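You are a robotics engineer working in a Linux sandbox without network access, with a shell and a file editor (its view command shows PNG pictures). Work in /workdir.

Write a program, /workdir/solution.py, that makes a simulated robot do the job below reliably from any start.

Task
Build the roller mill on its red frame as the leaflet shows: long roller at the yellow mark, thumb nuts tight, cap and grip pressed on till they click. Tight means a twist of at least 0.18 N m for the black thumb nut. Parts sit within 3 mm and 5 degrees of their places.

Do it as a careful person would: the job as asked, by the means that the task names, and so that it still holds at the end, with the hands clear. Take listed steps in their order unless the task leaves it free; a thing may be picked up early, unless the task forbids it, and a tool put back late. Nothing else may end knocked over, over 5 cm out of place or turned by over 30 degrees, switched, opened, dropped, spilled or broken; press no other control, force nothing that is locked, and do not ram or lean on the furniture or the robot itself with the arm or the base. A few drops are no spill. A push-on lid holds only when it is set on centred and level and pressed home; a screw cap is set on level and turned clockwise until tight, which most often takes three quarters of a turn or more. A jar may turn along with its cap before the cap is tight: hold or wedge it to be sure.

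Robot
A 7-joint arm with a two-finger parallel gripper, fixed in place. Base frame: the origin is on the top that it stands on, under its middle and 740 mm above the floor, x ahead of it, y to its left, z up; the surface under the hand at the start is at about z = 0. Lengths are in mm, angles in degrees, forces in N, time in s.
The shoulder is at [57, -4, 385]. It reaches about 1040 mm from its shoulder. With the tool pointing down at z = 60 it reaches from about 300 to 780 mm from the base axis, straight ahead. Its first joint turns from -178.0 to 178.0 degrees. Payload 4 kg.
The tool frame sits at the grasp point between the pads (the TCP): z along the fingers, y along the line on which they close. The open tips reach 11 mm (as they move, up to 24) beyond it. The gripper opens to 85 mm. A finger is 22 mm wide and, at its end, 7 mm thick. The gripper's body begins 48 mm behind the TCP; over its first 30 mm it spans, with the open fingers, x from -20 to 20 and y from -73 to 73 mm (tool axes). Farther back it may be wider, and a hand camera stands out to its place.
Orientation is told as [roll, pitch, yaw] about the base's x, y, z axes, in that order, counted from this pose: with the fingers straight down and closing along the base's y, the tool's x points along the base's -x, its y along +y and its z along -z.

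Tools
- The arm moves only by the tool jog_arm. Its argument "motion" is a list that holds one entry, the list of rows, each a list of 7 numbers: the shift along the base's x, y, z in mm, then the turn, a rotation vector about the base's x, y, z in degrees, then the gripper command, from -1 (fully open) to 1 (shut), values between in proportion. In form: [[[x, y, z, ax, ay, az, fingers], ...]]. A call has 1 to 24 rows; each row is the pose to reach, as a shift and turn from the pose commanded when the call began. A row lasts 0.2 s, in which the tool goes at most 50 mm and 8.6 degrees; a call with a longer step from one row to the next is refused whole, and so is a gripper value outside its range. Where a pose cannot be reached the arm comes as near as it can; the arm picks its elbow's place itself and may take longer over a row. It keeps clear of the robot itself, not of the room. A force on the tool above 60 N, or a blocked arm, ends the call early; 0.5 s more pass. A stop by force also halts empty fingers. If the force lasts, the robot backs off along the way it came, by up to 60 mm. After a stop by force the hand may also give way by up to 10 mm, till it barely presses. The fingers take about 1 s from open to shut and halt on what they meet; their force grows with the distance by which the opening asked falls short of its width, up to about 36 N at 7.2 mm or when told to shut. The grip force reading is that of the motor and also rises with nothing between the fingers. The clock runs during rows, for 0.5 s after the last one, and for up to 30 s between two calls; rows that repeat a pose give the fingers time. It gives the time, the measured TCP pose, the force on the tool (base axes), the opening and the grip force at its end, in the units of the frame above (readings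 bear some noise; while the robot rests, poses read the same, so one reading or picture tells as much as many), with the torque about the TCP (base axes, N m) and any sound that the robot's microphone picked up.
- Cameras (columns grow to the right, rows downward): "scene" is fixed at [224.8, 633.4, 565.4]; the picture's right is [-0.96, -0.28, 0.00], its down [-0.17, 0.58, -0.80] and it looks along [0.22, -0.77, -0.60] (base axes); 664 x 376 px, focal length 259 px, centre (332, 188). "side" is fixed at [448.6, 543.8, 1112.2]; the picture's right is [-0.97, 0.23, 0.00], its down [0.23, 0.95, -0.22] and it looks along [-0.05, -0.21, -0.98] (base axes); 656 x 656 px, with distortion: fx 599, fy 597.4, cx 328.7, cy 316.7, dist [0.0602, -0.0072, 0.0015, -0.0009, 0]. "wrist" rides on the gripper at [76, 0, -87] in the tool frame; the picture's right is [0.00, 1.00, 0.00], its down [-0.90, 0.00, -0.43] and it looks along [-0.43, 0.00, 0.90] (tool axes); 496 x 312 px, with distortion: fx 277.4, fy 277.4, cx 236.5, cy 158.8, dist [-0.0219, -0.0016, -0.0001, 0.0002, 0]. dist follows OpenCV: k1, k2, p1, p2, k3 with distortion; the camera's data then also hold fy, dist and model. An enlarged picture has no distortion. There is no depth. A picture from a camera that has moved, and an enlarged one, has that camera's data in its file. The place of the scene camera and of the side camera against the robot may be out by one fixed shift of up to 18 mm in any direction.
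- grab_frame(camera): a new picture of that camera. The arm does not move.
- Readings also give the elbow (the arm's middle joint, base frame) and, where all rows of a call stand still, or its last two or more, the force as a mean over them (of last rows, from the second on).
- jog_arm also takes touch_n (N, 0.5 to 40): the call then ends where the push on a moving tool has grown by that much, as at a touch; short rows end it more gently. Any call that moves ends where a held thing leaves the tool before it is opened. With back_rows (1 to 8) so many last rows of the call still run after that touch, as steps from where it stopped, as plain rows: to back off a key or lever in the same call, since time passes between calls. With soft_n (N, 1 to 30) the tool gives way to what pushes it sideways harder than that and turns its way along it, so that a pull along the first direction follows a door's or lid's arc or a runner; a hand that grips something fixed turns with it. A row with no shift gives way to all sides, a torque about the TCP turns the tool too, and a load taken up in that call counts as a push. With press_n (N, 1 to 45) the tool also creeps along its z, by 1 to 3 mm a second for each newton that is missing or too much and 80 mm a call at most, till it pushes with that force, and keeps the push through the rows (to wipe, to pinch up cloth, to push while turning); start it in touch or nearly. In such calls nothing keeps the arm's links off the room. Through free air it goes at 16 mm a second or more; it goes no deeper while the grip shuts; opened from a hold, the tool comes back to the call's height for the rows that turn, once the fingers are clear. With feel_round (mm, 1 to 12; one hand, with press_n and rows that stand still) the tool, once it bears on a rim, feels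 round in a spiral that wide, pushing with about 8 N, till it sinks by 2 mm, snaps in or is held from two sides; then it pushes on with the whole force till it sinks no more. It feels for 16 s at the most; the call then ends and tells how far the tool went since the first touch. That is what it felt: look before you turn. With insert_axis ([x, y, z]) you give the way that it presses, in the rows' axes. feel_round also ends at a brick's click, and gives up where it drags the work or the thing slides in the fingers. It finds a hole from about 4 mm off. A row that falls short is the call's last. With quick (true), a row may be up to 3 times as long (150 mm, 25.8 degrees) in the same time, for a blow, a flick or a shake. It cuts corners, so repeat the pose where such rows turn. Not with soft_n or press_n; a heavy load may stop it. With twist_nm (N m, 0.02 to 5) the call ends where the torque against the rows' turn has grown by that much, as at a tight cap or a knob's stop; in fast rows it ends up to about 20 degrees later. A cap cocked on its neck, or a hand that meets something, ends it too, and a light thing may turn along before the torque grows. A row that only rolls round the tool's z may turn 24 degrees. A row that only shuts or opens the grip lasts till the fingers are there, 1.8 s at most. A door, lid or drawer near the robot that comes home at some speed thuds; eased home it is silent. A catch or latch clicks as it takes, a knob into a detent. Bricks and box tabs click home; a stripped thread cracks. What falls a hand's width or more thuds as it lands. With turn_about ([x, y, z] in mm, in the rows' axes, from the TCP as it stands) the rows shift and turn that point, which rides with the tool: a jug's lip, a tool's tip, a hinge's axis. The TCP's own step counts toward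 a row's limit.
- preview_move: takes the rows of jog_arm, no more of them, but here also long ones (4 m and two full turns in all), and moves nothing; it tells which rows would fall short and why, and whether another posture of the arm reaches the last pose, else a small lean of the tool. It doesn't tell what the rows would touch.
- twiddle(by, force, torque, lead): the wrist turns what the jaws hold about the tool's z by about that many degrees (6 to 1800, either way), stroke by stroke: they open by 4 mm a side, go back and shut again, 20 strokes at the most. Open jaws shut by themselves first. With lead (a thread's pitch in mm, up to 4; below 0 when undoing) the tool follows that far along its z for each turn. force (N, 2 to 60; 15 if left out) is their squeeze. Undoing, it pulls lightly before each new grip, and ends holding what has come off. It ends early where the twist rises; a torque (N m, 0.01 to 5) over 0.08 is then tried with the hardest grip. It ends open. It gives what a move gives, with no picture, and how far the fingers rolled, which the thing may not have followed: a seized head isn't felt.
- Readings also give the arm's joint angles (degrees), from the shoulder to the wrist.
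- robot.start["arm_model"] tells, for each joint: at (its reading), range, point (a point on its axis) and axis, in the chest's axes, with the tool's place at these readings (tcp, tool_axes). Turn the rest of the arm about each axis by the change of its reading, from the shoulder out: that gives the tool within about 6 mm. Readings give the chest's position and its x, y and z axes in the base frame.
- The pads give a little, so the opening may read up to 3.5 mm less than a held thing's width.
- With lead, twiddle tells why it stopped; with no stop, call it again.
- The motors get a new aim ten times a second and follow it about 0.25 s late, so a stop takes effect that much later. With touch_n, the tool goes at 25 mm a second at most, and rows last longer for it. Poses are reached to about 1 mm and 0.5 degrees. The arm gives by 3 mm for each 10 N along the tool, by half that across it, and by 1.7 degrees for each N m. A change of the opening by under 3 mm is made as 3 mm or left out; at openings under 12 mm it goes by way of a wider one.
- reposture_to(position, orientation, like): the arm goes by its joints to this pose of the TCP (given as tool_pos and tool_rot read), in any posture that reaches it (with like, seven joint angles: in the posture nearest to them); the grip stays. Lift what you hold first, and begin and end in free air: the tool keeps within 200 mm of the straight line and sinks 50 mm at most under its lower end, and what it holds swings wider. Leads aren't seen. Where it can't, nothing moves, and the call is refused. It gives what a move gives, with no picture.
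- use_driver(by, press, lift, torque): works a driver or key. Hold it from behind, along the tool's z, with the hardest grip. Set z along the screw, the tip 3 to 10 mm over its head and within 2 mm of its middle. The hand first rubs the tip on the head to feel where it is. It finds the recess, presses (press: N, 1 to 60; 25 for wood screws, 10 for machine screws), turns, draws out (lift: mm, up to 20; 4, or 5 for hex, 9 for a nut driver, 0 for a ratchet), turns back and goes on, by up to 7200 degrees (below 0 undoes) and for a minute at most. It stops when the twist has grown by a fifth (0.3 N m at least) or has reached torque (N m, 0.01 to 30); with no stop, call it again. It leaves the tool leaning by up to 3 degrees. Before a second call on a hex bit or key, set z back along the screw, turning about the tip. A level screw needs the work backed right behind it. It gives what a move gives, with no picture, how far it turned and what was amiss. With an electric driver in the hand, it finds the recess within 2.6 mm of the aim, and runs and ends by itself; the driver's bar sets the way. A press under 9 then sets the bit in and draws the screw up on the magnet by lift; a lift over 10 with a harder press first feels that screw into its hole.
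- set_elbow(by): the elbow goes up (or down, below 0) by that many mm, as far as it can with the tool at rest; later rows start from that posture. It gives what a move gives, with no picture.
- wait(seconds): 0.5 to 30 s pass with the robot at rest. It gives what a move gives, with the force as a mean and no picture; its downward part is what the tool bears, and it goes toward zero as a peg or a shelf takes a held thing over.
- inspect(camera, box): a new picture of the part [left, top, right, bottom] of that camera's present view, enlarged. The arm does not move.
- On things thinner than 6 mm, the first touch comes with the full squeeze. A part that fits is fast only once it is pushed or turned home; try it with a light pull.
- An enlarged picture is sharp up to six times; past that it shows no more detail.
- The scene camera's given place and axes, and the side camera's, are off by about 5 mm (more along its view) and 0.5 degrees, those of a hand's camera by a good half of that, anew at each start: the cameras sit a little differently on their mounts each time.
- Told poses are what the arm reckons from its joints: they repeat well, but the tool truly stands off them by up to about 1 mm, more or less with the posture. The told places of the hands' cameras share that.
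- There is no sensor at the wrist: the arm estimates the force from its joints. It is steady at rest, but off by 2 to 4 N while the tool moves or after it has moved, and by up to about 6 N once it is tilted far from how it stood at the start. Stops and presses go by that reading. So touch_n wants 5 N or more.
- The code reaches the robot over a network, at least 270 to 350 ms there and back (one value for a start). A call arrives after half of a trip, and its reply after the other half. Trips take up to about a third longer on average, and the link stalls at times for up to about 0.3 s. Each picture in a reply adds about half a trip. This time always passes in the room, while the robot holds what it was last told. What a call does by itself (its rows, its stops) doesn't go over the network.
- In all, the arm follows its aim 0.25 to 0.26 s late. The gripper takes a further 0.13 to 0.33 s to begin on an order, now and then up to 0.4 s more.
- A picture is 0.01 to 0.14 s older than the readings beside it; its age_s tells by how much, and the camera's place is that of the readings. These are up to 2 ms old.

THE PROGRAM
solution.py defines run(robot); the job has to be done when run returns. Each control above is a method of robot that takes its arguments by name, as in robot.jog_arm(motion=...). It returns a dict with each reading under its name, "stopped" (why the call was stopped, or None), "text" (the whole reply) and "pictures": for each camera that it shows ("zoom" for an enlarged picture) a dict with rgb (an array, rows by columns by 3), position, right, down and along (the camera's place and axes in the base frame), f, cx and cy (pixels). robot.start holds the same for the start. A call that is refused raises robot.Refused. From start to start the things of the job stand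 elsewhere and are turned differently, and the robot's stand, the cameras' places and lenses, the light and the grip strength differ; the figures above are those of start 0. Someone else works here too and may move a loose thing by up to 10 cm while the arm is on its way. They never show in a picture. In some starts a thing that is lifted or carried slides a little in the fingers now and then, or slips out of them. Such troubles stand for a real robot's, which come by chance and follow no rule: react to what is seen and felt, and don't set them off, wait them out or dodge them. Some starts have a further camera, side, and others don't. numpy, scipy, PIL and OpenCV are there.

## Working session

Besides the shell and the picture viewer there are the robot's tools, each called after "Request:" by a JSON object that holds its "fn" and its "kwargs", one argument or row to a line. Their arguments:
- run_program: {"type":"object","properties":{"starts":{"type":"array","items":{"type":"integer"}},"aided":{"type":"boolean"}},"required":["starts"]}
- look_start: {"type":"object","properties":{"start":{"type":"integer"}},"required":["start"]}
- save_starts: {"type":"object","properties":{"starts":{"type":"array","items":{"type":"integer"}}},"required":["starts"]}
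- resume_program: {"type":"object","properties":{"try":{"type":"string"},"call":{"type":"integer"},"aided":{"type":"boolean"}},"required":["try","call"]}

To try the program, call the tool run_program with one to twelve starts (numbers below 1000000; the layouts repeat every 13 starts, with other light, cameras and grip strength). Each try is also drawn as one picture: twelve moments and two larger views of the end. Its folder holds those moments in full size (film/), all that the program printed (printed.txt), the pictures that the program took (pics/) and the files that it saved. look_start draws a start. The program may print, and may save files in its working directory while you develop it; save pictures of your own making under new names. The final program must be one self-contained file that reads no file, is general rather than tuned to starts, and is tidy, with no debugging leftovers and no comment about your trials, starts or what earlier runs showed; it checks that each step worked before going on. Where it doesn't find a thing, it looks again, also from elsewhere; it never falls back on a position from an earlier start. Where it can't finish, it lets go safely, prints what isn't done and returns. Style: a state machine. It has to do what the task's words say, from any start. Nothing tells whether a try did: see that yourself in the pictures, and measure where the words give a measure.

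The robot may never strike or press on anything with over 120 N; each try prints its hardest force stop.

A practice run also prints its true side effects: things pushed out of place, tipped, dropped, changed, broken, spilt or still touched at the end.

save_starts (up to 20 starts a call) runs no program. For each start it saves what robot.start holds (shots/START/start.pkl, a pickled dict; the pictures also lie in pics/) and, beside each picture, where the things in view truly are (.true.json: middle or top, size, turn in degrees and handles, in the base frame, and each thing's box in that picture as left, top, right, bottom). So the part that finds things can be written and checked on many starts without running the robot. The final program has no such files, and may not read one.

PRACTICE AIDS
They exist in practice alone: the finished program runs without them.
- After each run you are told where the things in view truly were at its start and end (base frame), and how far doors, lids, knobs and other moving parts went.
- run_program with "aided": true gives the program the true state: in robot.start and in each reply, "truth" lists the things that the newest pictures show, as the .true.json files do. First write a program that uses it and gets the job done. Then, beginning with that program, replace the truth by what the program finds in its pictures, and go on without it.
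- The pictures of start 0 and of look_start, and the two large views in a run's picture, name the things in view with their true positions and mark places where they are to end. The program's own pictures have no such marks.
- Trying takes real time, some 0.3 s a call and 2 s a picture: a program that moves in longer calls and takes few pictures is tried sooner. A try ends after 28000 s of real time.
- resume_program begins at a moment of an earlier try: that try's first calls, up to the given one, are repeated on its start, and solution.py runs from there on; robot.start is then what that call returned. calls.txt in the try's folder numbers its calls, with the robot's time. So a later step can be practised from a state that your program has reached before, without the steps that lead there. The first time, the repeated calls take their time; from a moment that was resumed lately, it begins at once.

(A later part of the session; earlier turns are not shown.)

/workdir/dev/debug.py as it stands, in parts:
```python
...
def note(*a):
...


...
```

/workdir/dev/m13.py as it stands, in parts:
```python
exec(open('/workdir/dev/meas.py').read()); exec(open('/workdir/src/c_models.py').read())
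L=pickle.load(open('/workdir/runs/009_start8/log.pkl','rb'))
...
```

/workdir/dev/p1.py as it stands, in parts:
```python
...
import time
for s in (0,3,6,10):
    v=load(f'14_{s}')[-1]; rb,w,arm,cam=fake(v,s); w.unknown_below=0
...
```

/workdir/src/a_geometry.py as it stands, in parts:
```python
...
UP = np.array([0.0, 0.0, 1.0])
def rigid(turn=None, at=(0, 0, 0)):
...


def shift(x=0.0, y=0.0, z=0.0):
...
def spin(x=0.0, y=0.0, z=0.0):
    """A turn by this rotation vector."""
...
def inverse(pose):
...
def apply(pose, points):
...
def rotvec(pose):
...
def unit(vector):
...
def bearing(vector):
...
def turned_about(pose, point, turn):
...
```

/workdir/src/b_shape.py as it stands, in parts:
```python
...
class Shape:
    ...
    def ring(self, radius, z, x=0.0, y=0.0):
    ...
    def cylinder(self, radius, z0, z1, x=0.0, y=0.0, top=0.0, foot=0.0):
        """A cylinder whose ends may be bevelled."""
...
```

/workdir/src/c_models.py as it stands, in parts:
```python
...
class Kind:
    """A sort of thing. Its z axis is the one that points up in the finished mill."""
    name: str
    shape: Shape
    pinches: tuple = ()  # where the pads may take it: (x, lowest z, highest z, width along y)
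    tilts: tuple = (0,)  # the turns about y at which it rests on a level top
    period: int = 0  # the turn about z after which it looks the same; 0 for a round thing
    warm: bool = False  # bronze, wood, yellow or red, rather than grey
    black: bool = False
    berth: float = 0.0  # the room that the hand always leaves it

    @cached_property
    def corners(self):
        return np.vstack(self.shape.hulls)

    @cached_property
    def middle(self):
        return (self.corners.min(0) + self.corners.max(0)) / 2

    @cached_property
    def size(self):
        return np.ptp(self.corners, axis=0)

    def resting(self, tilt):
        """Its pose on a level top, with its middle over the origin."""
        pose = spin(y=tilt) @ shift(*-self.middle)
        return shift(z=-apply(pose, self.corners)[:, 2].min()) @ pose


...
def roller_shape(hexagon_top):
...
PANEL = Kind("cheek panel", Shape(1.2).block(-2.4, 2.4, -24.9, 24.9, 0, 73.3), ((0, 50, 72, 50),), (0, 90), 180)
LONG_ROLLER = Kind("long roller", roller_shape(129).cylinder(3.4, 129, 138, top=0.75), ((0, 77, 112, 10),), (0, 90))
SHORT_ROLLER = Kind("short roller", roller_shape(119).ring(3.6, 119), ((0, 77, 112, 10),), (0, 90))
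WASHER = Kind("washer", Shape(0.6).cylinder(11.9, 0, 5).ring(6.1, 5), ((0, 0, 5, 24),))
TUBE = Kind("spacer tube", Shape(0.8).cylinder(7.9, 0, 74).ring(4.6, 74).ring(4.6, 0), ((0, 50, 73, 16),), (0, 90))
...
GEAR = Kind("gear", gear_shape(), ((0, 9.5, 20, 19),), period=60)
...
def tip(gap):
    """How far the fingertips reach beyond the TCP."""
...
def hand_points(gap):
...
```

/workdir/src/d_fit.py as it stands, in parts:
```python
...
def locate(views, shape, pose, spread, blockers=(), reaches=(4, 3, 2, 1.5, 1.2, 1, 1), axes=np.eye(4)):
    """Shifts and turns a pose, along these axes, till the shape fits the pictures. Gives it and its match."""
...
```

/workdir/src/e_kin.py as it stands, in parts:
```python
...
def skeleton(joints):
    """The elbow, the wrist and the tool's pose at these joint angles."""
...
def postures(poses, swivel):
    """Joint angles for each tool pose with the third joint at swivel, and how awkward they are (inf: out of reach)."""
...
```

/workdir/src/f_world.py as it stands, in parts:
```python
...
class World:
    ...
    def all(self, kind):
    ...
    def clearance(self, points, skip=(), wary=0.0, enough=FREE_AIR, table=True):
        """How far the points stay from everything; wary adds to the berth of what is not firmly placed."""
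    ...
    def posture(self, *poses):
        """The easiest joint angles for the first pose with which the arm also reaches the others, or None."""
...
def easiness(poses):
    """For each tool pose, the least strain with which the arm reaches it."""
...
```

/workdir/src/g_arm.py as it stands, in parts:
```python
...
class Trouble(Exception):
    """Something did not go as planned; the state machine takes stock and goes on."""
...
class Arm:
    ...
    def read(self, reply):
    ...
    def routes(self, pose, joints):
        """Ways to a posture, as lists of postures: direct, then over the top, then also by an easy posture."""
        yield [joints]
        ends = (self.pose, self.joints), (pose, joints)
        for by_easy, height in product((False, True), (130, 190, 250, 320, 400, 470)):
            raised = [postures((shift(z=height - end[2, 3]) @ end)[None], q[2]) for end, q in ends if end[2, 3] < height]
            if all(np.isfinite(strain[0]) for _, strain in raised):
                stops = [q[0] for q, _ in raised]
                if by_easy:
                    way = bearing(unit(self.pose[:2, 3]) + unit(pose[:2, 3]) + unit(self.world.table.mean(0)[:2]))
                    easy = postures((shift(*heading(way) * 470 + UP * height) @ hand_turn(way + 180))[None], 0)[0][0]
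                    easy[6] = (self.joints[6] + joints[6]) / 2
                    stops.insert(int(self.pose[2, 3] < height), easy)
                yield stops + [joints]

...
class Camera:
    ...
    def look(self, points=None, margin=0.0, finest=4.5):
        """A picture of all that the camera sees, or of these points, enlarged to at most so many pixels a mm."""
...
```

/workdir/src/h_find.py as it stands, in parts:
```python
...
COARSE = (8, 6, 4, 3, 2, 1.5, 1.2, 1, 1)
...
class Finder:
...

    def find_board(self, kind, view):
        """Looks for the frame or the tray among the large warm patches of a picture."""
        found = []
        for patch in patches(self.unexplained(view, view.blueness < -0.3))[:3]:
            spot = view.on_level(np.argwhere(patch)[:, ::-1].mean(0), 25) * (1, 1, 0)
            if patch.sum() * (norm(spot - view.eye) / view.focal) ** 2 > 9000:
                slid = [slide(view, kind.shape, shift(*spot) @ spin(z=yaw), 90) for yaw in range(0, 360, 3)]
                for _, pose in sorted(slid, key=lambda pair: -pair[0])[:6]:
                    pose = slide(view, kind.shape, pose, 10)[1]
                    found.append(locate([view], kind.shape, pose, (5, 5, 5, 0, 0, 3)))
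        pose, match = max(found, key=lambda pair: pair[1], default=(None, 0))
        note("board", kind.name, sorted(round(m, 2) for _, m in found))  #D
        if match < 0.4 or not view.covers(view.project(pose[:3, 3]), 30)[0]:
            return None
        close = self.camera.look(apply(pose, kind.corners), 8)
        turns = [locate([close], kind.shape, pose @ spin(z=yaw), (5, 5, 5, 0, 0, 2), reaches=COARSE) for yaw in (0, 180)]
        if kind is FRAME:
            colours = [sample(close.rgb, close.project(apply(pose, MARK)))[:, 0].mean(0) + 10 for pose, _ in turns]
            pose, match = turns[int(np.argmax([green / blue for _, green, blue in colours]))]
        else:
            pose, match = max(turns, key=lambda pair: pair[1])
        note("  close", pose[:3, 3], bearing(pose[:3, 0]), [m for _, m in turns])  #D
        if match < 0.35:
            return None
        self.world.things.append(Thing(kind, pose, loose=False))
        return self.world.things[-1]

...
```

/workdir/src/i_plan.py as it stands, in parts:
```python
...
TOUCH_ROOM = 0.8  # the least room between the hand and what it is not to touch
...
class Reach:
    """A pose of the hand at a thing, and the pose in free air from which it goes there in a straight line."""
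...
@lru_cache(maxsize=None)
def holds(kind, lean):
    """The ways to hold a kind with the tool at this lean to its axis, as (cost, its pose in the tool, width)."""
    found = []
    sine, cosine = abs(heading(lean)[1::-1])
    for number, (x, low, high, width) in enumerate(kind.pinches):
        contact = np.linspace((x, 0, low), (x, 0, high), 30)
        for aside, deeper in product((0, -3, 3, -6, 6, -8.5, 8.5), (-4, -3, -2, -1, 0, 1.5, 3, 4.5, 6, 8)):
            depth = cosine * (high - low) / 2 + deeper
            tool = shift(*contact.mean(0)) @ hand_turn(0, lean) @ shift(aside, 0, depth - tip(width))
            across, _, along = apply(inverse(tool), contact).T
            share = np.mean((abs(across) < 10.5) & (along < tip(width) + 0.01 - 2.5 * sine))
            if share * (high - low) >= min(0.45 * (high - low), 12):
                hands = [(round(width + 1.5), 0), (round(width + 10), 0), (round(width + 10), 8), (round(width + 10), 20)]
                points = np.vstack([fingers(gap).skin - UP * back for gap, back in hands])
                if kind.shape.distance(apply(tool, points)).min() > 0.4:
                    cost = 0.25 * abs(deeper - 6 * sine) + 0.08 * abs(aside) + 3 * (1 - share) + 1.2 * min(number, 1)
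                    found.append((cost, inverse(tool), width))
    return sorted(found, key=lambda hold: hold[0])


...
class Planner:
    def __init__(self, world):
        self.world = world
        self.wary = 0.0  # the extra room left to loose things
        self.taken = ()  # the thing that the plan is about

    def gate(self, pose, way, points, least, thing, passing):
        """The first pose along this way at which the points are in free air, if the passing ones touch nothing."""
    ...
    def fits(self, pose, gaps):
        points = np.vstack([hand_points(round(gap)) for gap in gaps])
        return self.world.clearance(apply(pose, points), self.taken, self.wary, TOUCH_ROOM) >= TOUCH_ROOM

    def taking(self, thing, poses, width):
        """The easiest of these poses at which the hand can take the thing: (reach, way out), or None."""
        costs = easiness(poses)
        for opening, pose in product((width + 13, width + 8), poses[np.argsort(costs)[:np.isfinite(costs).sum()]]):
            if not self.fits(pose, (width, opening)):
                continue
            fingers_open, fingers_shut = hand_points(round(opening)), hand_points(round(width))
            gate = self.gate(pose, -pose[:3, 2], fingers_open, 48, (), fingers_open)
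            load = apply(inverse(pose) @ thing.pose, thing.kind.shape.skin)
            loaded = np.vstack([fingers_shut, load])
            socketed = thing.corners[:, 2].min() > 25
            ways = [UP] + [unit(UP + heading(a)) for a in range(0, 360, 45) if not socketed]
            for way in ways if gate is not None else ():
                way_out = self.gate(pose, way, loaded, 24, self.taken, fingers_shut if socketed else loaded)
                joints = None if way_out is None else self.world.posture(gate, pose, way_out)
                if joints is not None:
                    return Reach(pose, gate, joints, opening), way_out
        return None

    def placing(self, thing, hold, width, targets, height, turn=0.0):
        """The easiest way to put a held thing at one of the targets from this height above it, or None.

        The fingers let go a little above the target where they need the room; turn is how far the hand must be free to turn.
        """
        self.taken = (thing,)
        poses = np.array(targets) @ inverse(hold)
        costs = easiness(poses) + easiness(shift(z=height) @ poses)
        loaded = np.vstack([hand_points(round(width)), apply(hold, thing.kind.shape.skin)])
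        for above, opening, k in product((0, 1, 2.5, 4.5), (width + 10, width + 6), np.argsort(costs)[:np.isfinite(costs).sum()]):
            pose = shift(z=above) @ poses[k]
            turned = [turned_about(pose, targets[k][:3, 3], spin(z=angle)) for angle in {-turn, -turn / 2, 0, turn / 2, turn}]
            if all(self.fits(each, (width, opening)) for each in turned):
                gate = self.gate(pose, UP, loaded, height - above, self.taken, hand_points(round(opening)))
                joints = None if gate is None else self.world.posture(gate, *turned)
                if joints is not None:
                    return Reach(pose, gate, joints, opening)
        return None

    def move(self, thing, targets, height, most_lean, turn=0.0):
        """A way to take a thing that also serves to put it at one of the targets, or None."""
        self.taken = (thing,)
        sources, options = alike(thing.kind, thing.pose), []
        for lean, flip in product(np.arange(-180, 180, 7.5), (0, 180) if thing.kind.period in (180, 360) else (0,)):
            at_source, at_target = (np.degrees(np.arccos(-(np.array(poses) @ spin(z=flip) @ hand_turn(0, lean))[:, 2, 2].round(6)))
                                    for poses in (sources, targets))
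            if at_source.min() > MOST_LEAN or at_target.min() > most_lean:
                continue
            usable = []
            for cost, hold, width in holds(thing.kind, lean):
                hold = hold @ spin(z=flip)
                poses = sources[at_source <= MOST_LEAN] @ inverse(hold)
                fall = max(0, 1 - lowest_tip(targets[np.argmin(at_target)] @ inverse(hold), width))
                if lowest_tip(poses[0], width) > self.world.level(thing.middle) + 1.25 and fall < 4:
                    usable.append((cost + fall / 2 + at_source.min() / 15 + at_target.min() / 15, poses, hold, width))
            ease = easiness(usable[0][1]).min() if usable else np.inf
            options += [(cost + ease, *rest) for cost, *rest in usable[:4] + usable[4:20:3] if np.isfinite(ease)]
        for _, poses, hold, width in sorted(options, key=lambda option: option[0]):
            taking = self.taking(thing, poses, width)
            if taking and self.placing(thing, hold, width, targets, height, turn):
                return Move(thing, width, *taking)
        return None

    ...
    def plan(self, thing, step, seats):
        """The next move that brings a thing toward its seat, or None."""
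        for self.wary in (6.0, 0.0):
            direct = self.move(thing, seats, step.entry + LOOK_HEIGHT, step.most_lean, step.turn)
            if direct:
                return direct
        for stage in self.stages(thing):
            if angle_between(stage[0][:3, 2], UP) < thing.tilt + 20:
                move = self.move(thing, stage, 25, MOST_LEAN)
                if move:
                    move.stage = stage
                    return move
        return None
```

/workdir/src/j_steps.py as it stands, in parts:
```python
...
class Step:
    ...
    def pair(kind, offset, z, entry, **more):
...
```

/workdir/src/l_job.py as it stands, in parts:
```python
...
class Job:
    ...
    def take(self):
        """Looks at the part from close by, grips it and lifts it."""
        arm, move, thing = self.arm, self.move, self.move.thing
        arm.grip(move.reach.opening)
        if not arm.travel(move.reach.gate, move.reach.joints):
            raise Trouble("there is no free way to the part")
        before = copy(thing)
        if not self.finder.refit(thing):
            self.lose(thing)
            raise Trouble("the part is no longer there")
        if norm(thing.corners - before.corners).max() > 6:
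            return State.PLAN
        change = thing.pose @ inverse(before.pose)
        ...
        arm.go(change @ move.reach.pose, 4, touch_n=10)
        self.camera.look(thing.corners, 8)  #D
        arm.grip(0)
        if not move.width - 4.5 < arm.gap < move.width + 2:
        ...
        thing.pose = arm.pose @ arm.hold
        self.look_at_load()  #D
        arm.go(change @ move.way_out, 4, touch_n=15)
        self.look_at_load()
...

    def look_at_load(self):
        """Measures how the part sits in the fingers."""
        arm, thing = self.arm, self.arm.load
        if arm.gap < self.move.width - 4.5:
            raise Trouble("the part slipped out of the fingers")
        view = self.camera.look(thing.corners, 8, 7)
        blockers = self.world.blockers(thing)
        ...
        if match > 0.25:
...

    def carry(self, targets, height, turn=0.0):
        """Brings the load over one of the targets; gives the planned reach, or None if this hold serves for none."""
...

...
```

View /workdir/view/a.png

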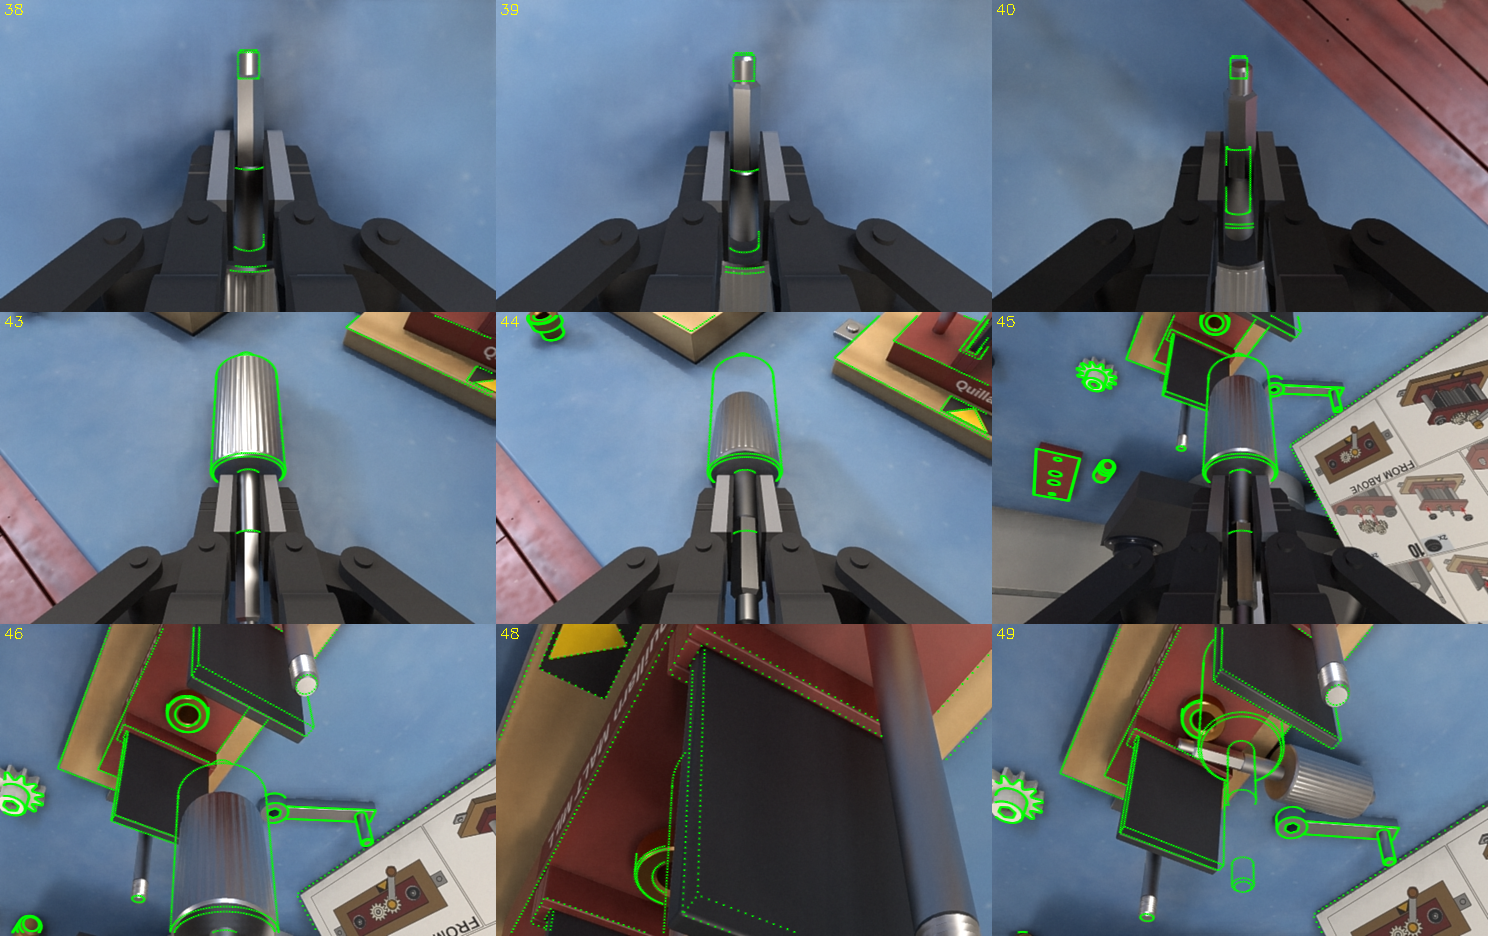

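```bash
cd /workdir; export OMP_NUM_THREADS=1; python - <<'E'
p='src/c_models.py'; s=open(p).read()
s=s.replace('''    berth: float = 0.0''','''    balance: float = None  # the height of a heavy thing's centre of mass: held far beside it, the thing swings
    berth: float = 0.0''')
s=s.replace('''LONG_ROLLER = Kind("long roller", roller_shape(129).cylinder(3.4, 129, 138, top=0.75), ((0, 77, 112, 10),), (0, 90))
SHORT_ROLLER = Kind("short roller", roller_shape(119).ring(3.6, 119), ((0, 77, 112, 10),), (0, 90))
''','''ROLLER_PINCHES = ((0, 77, 112, 10), (0, 37, 59, 32.4))
LONG_ROLLER = Kind("long roller", roller_shape(129).cylinder(3.4, 129, 138, top=0.75), ROLLER_PINCHES, (0, 90), balance=48)
SHORT_ROLLER = Kind("short roller", roller_shape(119).ring(3.6, 119), ROLLER_PINCHES, (0, 90), balance=47)
''')
open(p,'w').write(s)

p='src/i_plan.py'; s=open(p).read()
s=s.replace('''def holds(kind, lean):
    """The ways to hold a kind with the tool at this lean to its axis, as (cost, its pose in the tool, width)."""''','''def holds(kind, lean, upright):
    """The ways to hold a kind with the tool at this lean to its axis, as (cost, its pose in the tool, width)."""''')
s=s.replace('''        contact = np.linspace((x, 0, low), (x, 0, high), 30)
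''','''        if kind.balance and not upright and not low < kind.balance < high:
            continue
        contact = np.linspace((x, 0, low), (x, 0, high), 30)
''')
s=s.replace("in holds(thing.kind, lean):","in holds(thing.kind, lean, thing.tilt < 15 and targets[0][2, 2] > 0.95):")
old=s[s.index("        costs = easiness(poses)\n        for opening, pose"):s.index("            fingers_open, fingers_shut")]
new='''        costs = easiness(poses)
        poses = [pose for pose in poses[np.argsort(costs)[:np.isfinite(costs).sum()]] if self.fits(pose, (width + 8, width))]
        for opening, pose in product((width + 13, width + 8), poses[:6]):
            if not self.fits(pose, (opening,)):
                continue
'''
s=s.replace(old,new)
old=s[s.index("        for above, opening, k in product("):s.index("    def move(self")]
new='''
        def turned(k, above):
            return [turned_about(shift(z=above) @ poses[k], targets[k][:3, 3], spin(z=angle))
                    for angle in sorted({0, -turn, -turn / 2, turn / 2, turn}, key=abs)]

        roomy = (k for k in np.argsort(costs)[:np.isfinite(costs).sum()]
                 if all(self.fits(pose, (width + 6,)) for pose in turned(k, 4.5)))
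        for above, opening, k in product((0, 1, 2.5, 4.5), (width + 10, width + 6), islice(roomy, 8)):
            sweep = turned(k, above)
            if all(self.fits(pose, (opening, width)) for pose in sweep):
                gate = self.gate(sweep[0], UP, loaded, height - above, self.taken, hand_points(round(opening)))
                joints = None if gate is None else self.world.posture(gate, *sweep)
                if joints is not None:
                    return Reach(sweep[0], gate, joints, opening)
        return None

'''
s=s.replace(old,new)
s=s.replace('''        points = np.vstack([hand_points(round(gap)) for gap in gaps])
        return self.world.clearance(apply(pose, points), self.taken, self.wary, TOUCH_ROOM) >= TOUCH_ROOM
''','''        return all(self.world.clearance(apply(pose, hand_points(round(gap))[::every]), self.taken, self.wary, TOUCH_ROOM) >= TOUCH_ROOM
                   for every, gap in product((13, 1), gaps))
''')
s=s.replace('''            taking = self.taking(thing, poses, width)
            if taking and''','''            key = self.wary, poses.tobytes()
            if key not in self.takings:
                self.takings[key] = self.taking(thing, poses, width)
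            taking = self.takings[key]
            if taking and''')
s=s.replace('''        self.taken = ()  # the thing that the plan is about
''','''        self.taken = ()  # the thing that the plan is about
        self.takings = {}  # what has been worked out for it
''')
s=s.replace('''        for self.wary in (6.0, 0.0):
            direct''','''        self.takings = {}
        for self.wary in (6.0, 0.0):
            direct''')
open(p,'w').write(s)

p='src/g_arm.py'; s=open(p).read()
old=s[s.index("                    way = bearing(unit(self.pose"):s.index("                yield stops + [joints]")]
new='''                    way = unit(unit(self.pose[:2, 3]) + unit(pose[:2, 3]) + unit(self.world.table.mean(0)[:2]))
                    halfway = skeleton((self.joints + joints) / 2)[2]
                    easy, strain = postures(rigid(halfway[:3, :3], (*way * 470, height))[None], 0)
                    if np.isinf(strain[0]):
                        continue
                    stops.insert(int(self.pose[2, 3] < height), easy[0])
'''
s=s.replace(old,new)
open(p,'w').write(s)

p='src/l_job.py'; s=open(p).read()
old=s[s.index("        view = self.camera.look(thing.corners, 8, 7)"):s.index("    def carry(self")]
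new='''        if not self.finder.refit_load():
            raise Trouble("the part can't be made out in the fingers")

'''
s=s.replace(old,new)
s=s.replace('''        arm, thing = self.arm, self.arm.load
        if arm.gap <''','''        if self.arm.gap <''')
s=s.replace("        self.camera.look(thing.corners, 8)  #D\n","").replace("        self.look_at_load()  #D\n","")
open(p,'w').write(s)

p='src/h_find.py'; s=open(p).read()
s=s.replace('''    def find_board(self''','''    def refit_load(self):
        """Measures how the load sits in the fingers, also where it has slid or swung; tells whether it is seen."""
        arm, thing = self.arm, self.arm.load
        shape, blockers = thing.kind.shape, self.world.blockers(thing)
        spread = (1.5, 0.4, 0.4, 0.5, 1.5, 4 if thing.kind is GEAR else 1)
        view = self.camera.look(thing.corners, 8, 7)
        pose, match = locate([view], shape, thing.pose, spread, blockers, COARSE, arm.pose)
        if match < 0.55:
            note("  load poor", view.number, match)  #D
            wide, pads = self.camera.look(thing.corners, 30, 3), shift(z=tip(arm.gap) - 8)
            starts = [arm.pose @ shift(x, 0, z) @ pads @ spin(y=turn) @ inverse(pads) @ arm.hold
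                      for x, z, turn in product((0, -4, 4), (0, -4, 4, 8), (0, -5, 5, -10, 10, -16, 16, -24, 24))]
            rough = sorted((locate([wide], shape, start, (3, 0.3, 3, 0.3, 4, 1), blockers, COARSE[:6], arm.pose) for start in starts),
                           key=lambda pair: -pair[1])
            pose, match = max([(pose, match + 0.04)] + [locate([view, wide], shape, start, spread, blockers, COARSE[2:], arm.pose)
                                                        for start, _ in rough[:5]], key=lambda pair: pair[1])
        note("  load", view.number, thing.kind.name, "match", match, "by", (apply(pose, thing.kind.middle) - thing.middle) @ arm.pose[:3, :3], rotvec(pose @ inverse(thing.pose)) @ arm.pose[:3, :3], "gap", arm.gap, "F", arm.force[2])  #D
        if match > 0.3:
            thing.pose, arm.hold = pose, inverse(arm.pose) @ pose
        return match > 0.3

    def find_board(self''')
open(p,'w').write(s)
E
sed -i 's/for s in (0,3,6,10)/for s in eval(sys.argv[1])/' dev/p1.py; timeout 500 python -u dev/p1.py "[6]" | cut -c1-150 | head -8; ./build.sh
```

```text
== start 6
bush at the marked side      [491. 133.   9.] 0  lean 7 -> 7 mid in tool [ 0.7  0.  24.7] above 4.5 wary 6.0 1.8 s
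bush at the other side       [521. 322.   9.] 0  lean 0 -> 0 mid in tool [-0.  -0.  26.2] above 1.0 wary 6.0 0.2 s
cheek panel at the marked si [705. 196.  66.] 0  lean 0 -> 0 mid in tool [-0.  -0.  34.6] above 0.0 wary 6.0 0.4 s
cheek panel at the other sid [753. 183.  66.] 0  lean 0 -> 0 mid in tool [ 0.   0.  34.6] above 0.0 wary 6.0 0.2 s
long roller                  [623.  94.  69.] 0  lean 0 -> 0 mid in tool [ 0.   0.  32.4] above -0.0 wary 0.0 19.7 s
short roller                 [585.  92.  16.] 90 stage lean 30 -> 60 mid in tool [-10.    0.    7.8] above 1.0 wary 6.0 2.2 s
washer on the long roller    [716. 255.  40.] 0  lean 0 -> 0 mid in tool [-0.  -0.  21.6] above 1.0 wary 6.0 0.5 s
1896 solution.py
```

Request:
{"fn": "run_program", "kwargs": {
  "starts": [1,2,4,7]
}}

```text
start 1: the program ran to its end; ended at 2197 s after 917 calls; force stops 0; side effects: none; picture: runs/021_start1/film.png
truly, at the start (base frame, mm): bronze bush middle [644.0, 418.0, 9.0], turned -129.0 degrees; bronze bush middle [641.0, 83.0, 9.0], turned 56.0 degrees; long drive roller middle [735.0, 135.0, 69.0], turned 125.0 degrees; roller washer middle [683.0, 337.0, 39.0], turned 178.0 degrees; spacer tube middle [738.0, 335.0, 65.0], turned 178.0 degrees; cheek panel middle [733.0, 220.0, 65.0], turned 178.0 degrees; roller gear middle [415.0, 386.0, 10.0], turned 25.0 degrees; bronze bush middle [383.0, 103.0, 9.0], turned -61.0 degrees; bronze bush middle [483.0, 129.0, 9.0], turned -26.0 degrees; short idler roller middle [595.0, 133.0, 60.0], turned 35.0 degrees; roller washer middle [680.0, 282.0, 39.0], turned 178.0 degrees; spacer tube middle [735.0, 280.0, 65.0], turned 178.0 degrees; cheek panel middle [683.0, 222.0, 65.0], turned 178.0 degrees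; roller gear middle [63.0, 306.0, 10.0], turned -3.0 degrees; bearing plate middle [249.0, 103.0, 6.0], turned 164.0 degrees; crank arm middle [175.0, 251.0, 18.0], turned -61.0 degrees
truly, at the end (base frame, mm): bronze bush middle [372.0, 220.0, 115.0], turned 161.0 degrees; bronze bush middle [407.0, 220.0, 115.0], turned -28.0 degrees; long drive roller middle [407.0, 220.0, 93.0], turned 175.0 degrees; roller washer middle [373.0, 220.0, 101.0], turned -164.0 degrees; spacer tube middle [324.0, 220.0, 67.0], turned 119.0 degrees; cheek panel middle [348.0, 220.0, 67.0], turned 0.0 degrees; roller gear middle [407.0, 220.0, 134.0], turned -2.0 degrees; bronze bush middle [373.0, 220.0, 29.0], turned -69.0 degrees; bronze bush middle [407.0, 220.0, 29.0], turned -41.0 degrees; short idler roller middle [373.0, 220.0, 84.0], turned 45.0 degrees; roller washer middle [407.0, 220.0, 101.0], turned -169.0 degrees; spacer tube middle [456.0, 220.0, 67.0], turned 134.0 degrees; cheek panel middle [432.0, 220.0, 67.0], turned -180.0 degrees; roller gear middle [372.0, 220.0, 134.0], turned -134.0 degrees; bearing plate middle [390.0, 220.0, 110.0], turned 180.0 degrees; crank arm middle [177.0, 248.0, 18.0], turned -64.0 degrees
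bush at the other side: the part can't be fitted as it is held
bush at the other side: the part can't be fitted as it is held
bush at the other side: the part can't be fitted as it is held
washer on the long roller: the part does not sit in its place
washer on the long roller: the part does not sit in its place
washer on the long roller: the part does not sit in its place
spacer tube at the marked side: the part does not sit in its place
solution.py:1435: RuntimeWarning: invalid value encountered in arccos
  at_source, at_target = (np.degrees(np.arccos(-(np.array(poses) @ spin(z=flip) @ hand_turn(0, lean))[:, 2, 2].round(6)))
crank: the fingers did not close on the part
crank: the fingers did not close on the part
crank: the fingers did not close on the part
crank: the fingers did not close on the part
crank: the fingers did not close on the part
crank: the fingers did not close on the part
crank: the fingers did not close on the part
crank: the fingers did not close on the part
crank: the fingers did not close on the part
crank: the fingers did not close on the part
crank: the fingers did not close on the part
crank: the fingers did not close on the part
crank: the fingers did not close on the part
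crank: the fingers did not close on the part
crank: the fingers did not close on the part
crank: the fingers did not close on the part
crank: the fingers did not close on the part
crank: the fingers did not close on the part
Not done: crank, grip, cap

start 2: the program ran to its end; ended at 316 s after 177 calls; force stops 0; side effects: mm cheek a is still touched; picture: runs/021_start2/film.png
truly, at the start (base frame, mm): bronze bush middle [448.0, 82.0, 9.0], turned -46.0 degrees; bronze bush middle [817.0, 356.0, 9.0], turned -24.0 degrees; long drive roller middle [562.0, 153.0, 69.0], turned 168.0 degrees; roller washer middle [697.0, 260.0, 39.0], turned -159.0 degrees; spacer tube middle [749.0, 280.0, 65.0], turned -159.0 degrees; cheek panel middle [790.0, 172.0, 65.0], turned -159.0 degrees; roller gear middle [257.0, 354.0, 10.0], turned -113.0 degrees; bronze bush middle [387.0, 432.0, 9.0], turned 41.0 degrees; bronze bush middle [476.0, 316.0, 9.0], turned 138.0 degrees; short idler roller middle [481.0, 144.0, 60.0], turned 103.0 degrees; roller washer middle [717.0, 208.0, 39.0], turned -159.0 degrees; spacer tube middle [769.0, 228.0, 65.0], turned -159.0 degrees; cheek panel middle [744.0, 154.0, 65.0], turned -159.0 degrees; roller gear middle [365.0, 49.0, 10.0], turned -31.0 degrees; bearing plate middle [191.0, 107.0, 6.0], turned -163.0 degrees; crank arm middle [-31.0, 285.0, 18.0], turned -90.0 degrees
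truly, at the end (base frame, mm): bronze bush middle [373.0, 220.0, 29.0], turned -57.0 degrees; bronze bush middle [817.0, 356.0, 9.0], turned -24.0 degrees; long drive roller middle [562.0, 153.0, 69.0], turned 168.0 degrees; roller washer middle [697.0, 260.0, 39.0], turned -159.0 degrees; spacer tube middle [748.0, 280.0, 65.0], turned -159.0 degrees; cheek panel middle [790.0, 172.0, 100.0], turned -159.0 degrees; roller gear middle [257.0, 354.0, 10.0], turned -113.0 degrees; bronze bush middle [387.0, 432.0, 9.0], turned 41.0 degrees; bronze bush middle [407.0, 220.0, 29.0], turned 123.0 degrees; short idler roller middle [481.0, 144.0, 60.0], turned 103.0 degrees; roller washer middle [717.0, 208.0, 39.0], turned -159.0 degrees; spacer tube middle [769.0, 228.0, 65.0], turned -159.0 degrees; cheek panel middle [432.0, 220.0, 67.0], turned -180.0 degrees; roller gear middle [365.0, 49.0, 10.0], turned -31.0 degrees; bearing plate middle [191.0, 107.0, 6.0], turned -163.0 degrees; crank arm middle [-31.0, 285.0, 18.0], turned -90.0 degrees
cheek panel at the other side: there is no free way for the part
cheek panel at the other side: there is no free way for the part
cheek panel at the other side: there is no free way for the part
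cheek panel at the other side: there is no place to put the part down
cheek panel at the other side: there is no free way for the part
cheek panel at the other side: there is no free way for the part
cheek panel at the other side: there is no place to put the part down
cheek panel at the other side: there is no free way for the part
cheek panel at the other side: there is no free way for the part
cheek panel at the other side: there is no place to put the part down
cheek panel at the other side: there is no free way for the part
cheek panel at the other side: there is no free way for the part
cheek panel at the other side: there is no place to put the part down
cheek panel at the other side: there is no free way for the part
cheek panel at the other side: there is no free way for the part
cheek panel at the other side: there is no place to put the part down
cheek panel at the other side: there is no free way for the part
cheek panel at the other side: there is no free way for the part
cheek panel at the other side: there is no place to put the part down
cheek panel at the other side: there is no free way for the part
cheek panel at the other side: there is no free way for the part
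cheek panel at the other side: there is no place to put the part down
cheek panel at the other side: there is no free way for the part
cheek panel at the other side: there is no free way for the part
cheek panel at the other side: there is no place to put the part down
Not done: cheek panel at the other side, long roller, short roller, washer on the long roller, washer on the short roller, spacer tube at the marked side, spacer tube at the other side, bearing plate, upper bush on the long roller, upper bush on the short roller, thumb nut at the marked side, thumb nut at the other side, gear on the long roller, gear on the short roller, crank, grip, cap

start 4: the program ran to its end; ended at 1003 s after 517 calls; force stops 0; side effects: mm plate is still touched; picture: runs/021_start4/film.png
truly, at the start (base frame, mm): bronze bush middle [354.0, 487.0, 9.0], turned -174.0 degrees; bronze bush middle [503.0, 184.0, 9.0], turned 57.0 degrees; long drive roller middle [665.0, 167.0, 69.0], turned 113.0 degrees; roller washer middle [653.0, 375.0, 39.0], turned -178.0 degrees; spacer tube middle [708.0, 377.0, 65.0], turned -178.0 degrees; cheek panel middle [712.0, 262.0, 65.0], turned -178.0 degrees; roller gear middle [1.0, 286.0, 10.0], turned -157.0 degrees; bronze bush middle [506.0, 452.0, 9.0], turned -130.0 degrees; bronze bush middle [417.0, 126.0, 9.0], turned -139.0 degrees; short idler roller middle [568.0, 132.0, 60.0], turned 22.0 degrees; roller washer middle [655.0, 320.0, 39.0], turned -178.0 degrees; spacer tube middle [710.0, 322.0, 65.0], turned -178.0 degrees; cheek panel middle [662.0, 260.0, 65.0], turned -178.0 degrees; roller gear middle [173.0, 353.0, 10.0], turned 4.0 degrees; bearing plate middle [177.0, 119.0, 6.0],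 turned -178.0 degrees; crank arm middle [54.0, 429.0, 18.0], turned 97.0 degrees
truly, at the end (base frame, mm): bronze bush middle [323.0, 270.0, 29.0], turned 138.0 degrees; bronze bush middle [357.0, 270.0, 29.0], turned 25.0 degrees; long drive roller middle [358.0, 271.0, 93.0], turned 158.0 degrees; roller washer middle [323.0, 270.0, 101.0], turned 172.0 degrees; spacer tube middle [274.0, 270.0, 67.0], turned 119.0 degrees; cheek panel middle [299.0, 270.0, 67.0], turned 180.0 degrees; roller gear middle [1.0, 286.0, 10.0], turned -157.0 degrees; bronze bush middle [506.0, 452.0, 9.0], turned -130.0 degrees; bronze bush middle [417.0, 126.0, 9.0], turned -139.0 degrees; short idler roller middle [323.0, 270.0, 84.0], turned 37.0 degrees; roller washer middle [358.0, 271.0, 101.0], turned 158.0 degrees; spacer tube middle [406.0, 270.0, 67.0], turned 132.0 degrees; cheek panel middle [382.0, 270.0, 67.0], turned 180.0 degrees; roller gear middle [173.0, 353.0, 10.0], turned 4.0 degrees; bearing plate middle [192.0, 133.0, 27.0], turned -178.0 degrees; crank arm middle [54.0, 429.0, 18.0], turned 97.0 degrees
bush at the other side: the part is no longer there
washer on the long roller: the part does not sit in its place
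washer on the long roller: the part does not sit in its place
spacer tube at the marked side: the part does not sit in its place
spacer tube at the marked side: the part does not sit in its place
solution.py:1435: RuntimeWarning: invalid value encountered in arccos
  at_source, at_target = (np.degrees(np.arccos(-(np.array(poses) @ spin(z=flip) @ hand_turn(0, lean))[:, 2, 2].round(6)))
bearing plate: there is no free way for the part
bearing plate: there is no place to put the part down
bearing plate: there is no free way for the part
bearing plate: there is no free way for the part
bearing plate: there is no place to put the part down
bearing plate: there is no free way for the part
bearing plate: there is no free way for the part
bearing plate: there is no place to put the part down
bearing plate: there is no free way for the part
bearing plate: there is no free way for the part
bearing plate: there is no place to put the part down
bearing plate: there is no free way for the part
bearing plate: there is no free way for the part
bearing plate: there is no place to put the part down
bearing plate: there is no free way for the part
bearing plate: there is no free way for the part
bearing plate: there is no place to put the part down
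bearing plate: there is no free way for the part
bearing plate: there is no free way for the part
bearing plate: there is no place to put the part down
Not done: bearing plate, upper bush on the long roller, upper bush on the short roller, thumb nut at the marked side, thumb nut at the other side, gear on the long roller, gear on the short roller, crank, grip, cap

start 7: the program ran to its end; ended at 335 s after 178 calls; force stops 0; side effects: mm cheek a is still touched; picture: runs/021_start7/film.png
truly, at the start (base frame, mm): bronze bush middle [365.0, 373.0, 9.0], turned 88.0 degrees; bronze bush middle [536.0, 294.0, 9.0], turned 145.0 degrees; long drive roller middle [656.0, 167.0, 69.0], turned 33.0 degrees; roller washer middle [696.0, 374.0, 39.0], turned 176.0 degrees; spacer tube middle [751.0, 370.0, 65.0], turned 176.0 degrees; cheek panel middle [743.0, 255.0, 65.0], turned 176.0 degrees; roller gear middle [161.0, 403.0, 10.0], turned -103.0 degrees; bronze bush middle [751.0, 176.0, 9.0], turned 20.0 degrees; bronze bush middle [774.0, 460.0, 9.0], turned -94.0 degrees; short idler roller middle [577.0, 166.0, 60.0], turned 13.0 degrees; roller washer middle [692.0, 319.0, 39.0], turned 176.0 degrees; spacer tube middle [747.0, 315.0, 65.0], turned 176.0 degrees; cheek panel middle [693.0, 259.0, 65.0], turned 176.0 degrees; roller gear middle [-61.0, 326.0, 10.0], turned -62.0 degrees; bearing plate middle [90.0, 301.0, 6.0], turned -170.0 degrees; crank arm middle [408.0, 425.0, 18.0], turned 70.0 degrees
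truly, at the end (base frame, mm): bronze bush middle [365.0, 373.0, 9.0], turned 88.0 degrees; bronze bush middle [536.0, 294.0, 9.0], turned 145.0 degrees; long drive roller middle [656.0, 167.0, 69.0], turned 33.0 degrees; roller washer middle [696.0, 374.0, 39.0], turned 176.0 degrees; spacer tube middle [751.0, 370.0, 65.0], turned 176.0 degrees; cheek panel middle [743.0, 255.0, 100.0], turned 176.0 degrees; roller gear middle [161.0, 403.0, 10.0], turned -103.0 degrees; bronze bush middle [407.0, 270.0, 29.0], turned 50.0 degrees; bronze bush middle [373.0, 270.0, 29.0], turned 99.0 degrees; short idler roller middle [577.0, 166.0, 60.0], turned 13.0 degrees; roller washer middle [692.0, 319.0, 39.0], turned 176.0 degrees; spacer tube middle [747.0, 315.0, 65.0], turned 176.0 degrees; cheek panel middle [432.0, 270.0, 67.0], turned -180.0 degrees; roller gear middle [-61.0, 326.0, 10.0], turned -62.0 degrees; bearing plate middle [90.0, 301.0, 6.0], turned -170.0 degrees; crank arm middle [408.0, 425.0, 18.0], turned 70.0 degrees
cheek panel at the other side: there is no free way for the part
cheek panel at the other side: there is no free way for the part
cheek panel at the other side: there is no free way for the part
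cheek panel at the other side: there is no place to put the part down
cheek panel at the other side: there is no free way for the part
cheek panel at the other side: there is no free way for the part
cheek panel at the other side: there is no place to put the part down
cheek panel at the other side: there is no free way for the part
cheek panel at the other side: there is no free way for the part
cheek panel at the other side: there is no place to put the part down
cheek panel at the other side: there is no free way for the part
cheek panel at the other side: there is no free way for the part
cheek panel at the other side: there is no place to put the part down
cheek panel at the other side: there is no free way for the part
cheek panel at the other side: there is no free way for the part
cheek panel at the other side: there is no place to put the part down
cheek panel at the other side: there is no free way for the part
cheek panel at the other side: there is no free way for the part
cheek panel at the other side: there is no place to put the part down
cheek panel at the other side: there is no free way for the part
cheek panel at the other side: there is no free way for the part
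cheek panel at the other side: there is no place to put the part down
cheek panel at the other side: there is no free way for the part
cheek panel at the other side: there is no free way for the part
cheek panel at the other side: there is no place to put the part down
Not done: cheek panel at the other side, long roller, short roller, washer on the long roller, washer on the short roller, spacer tube at the marked side, spacer tube at the other side, bearing plate, upper bush on the long roller, upper bush on the short roller, thumb nut at the marked side, thumb nut at the other side, gear on the long roller, gear on the short roller, crank, grip, cap
```

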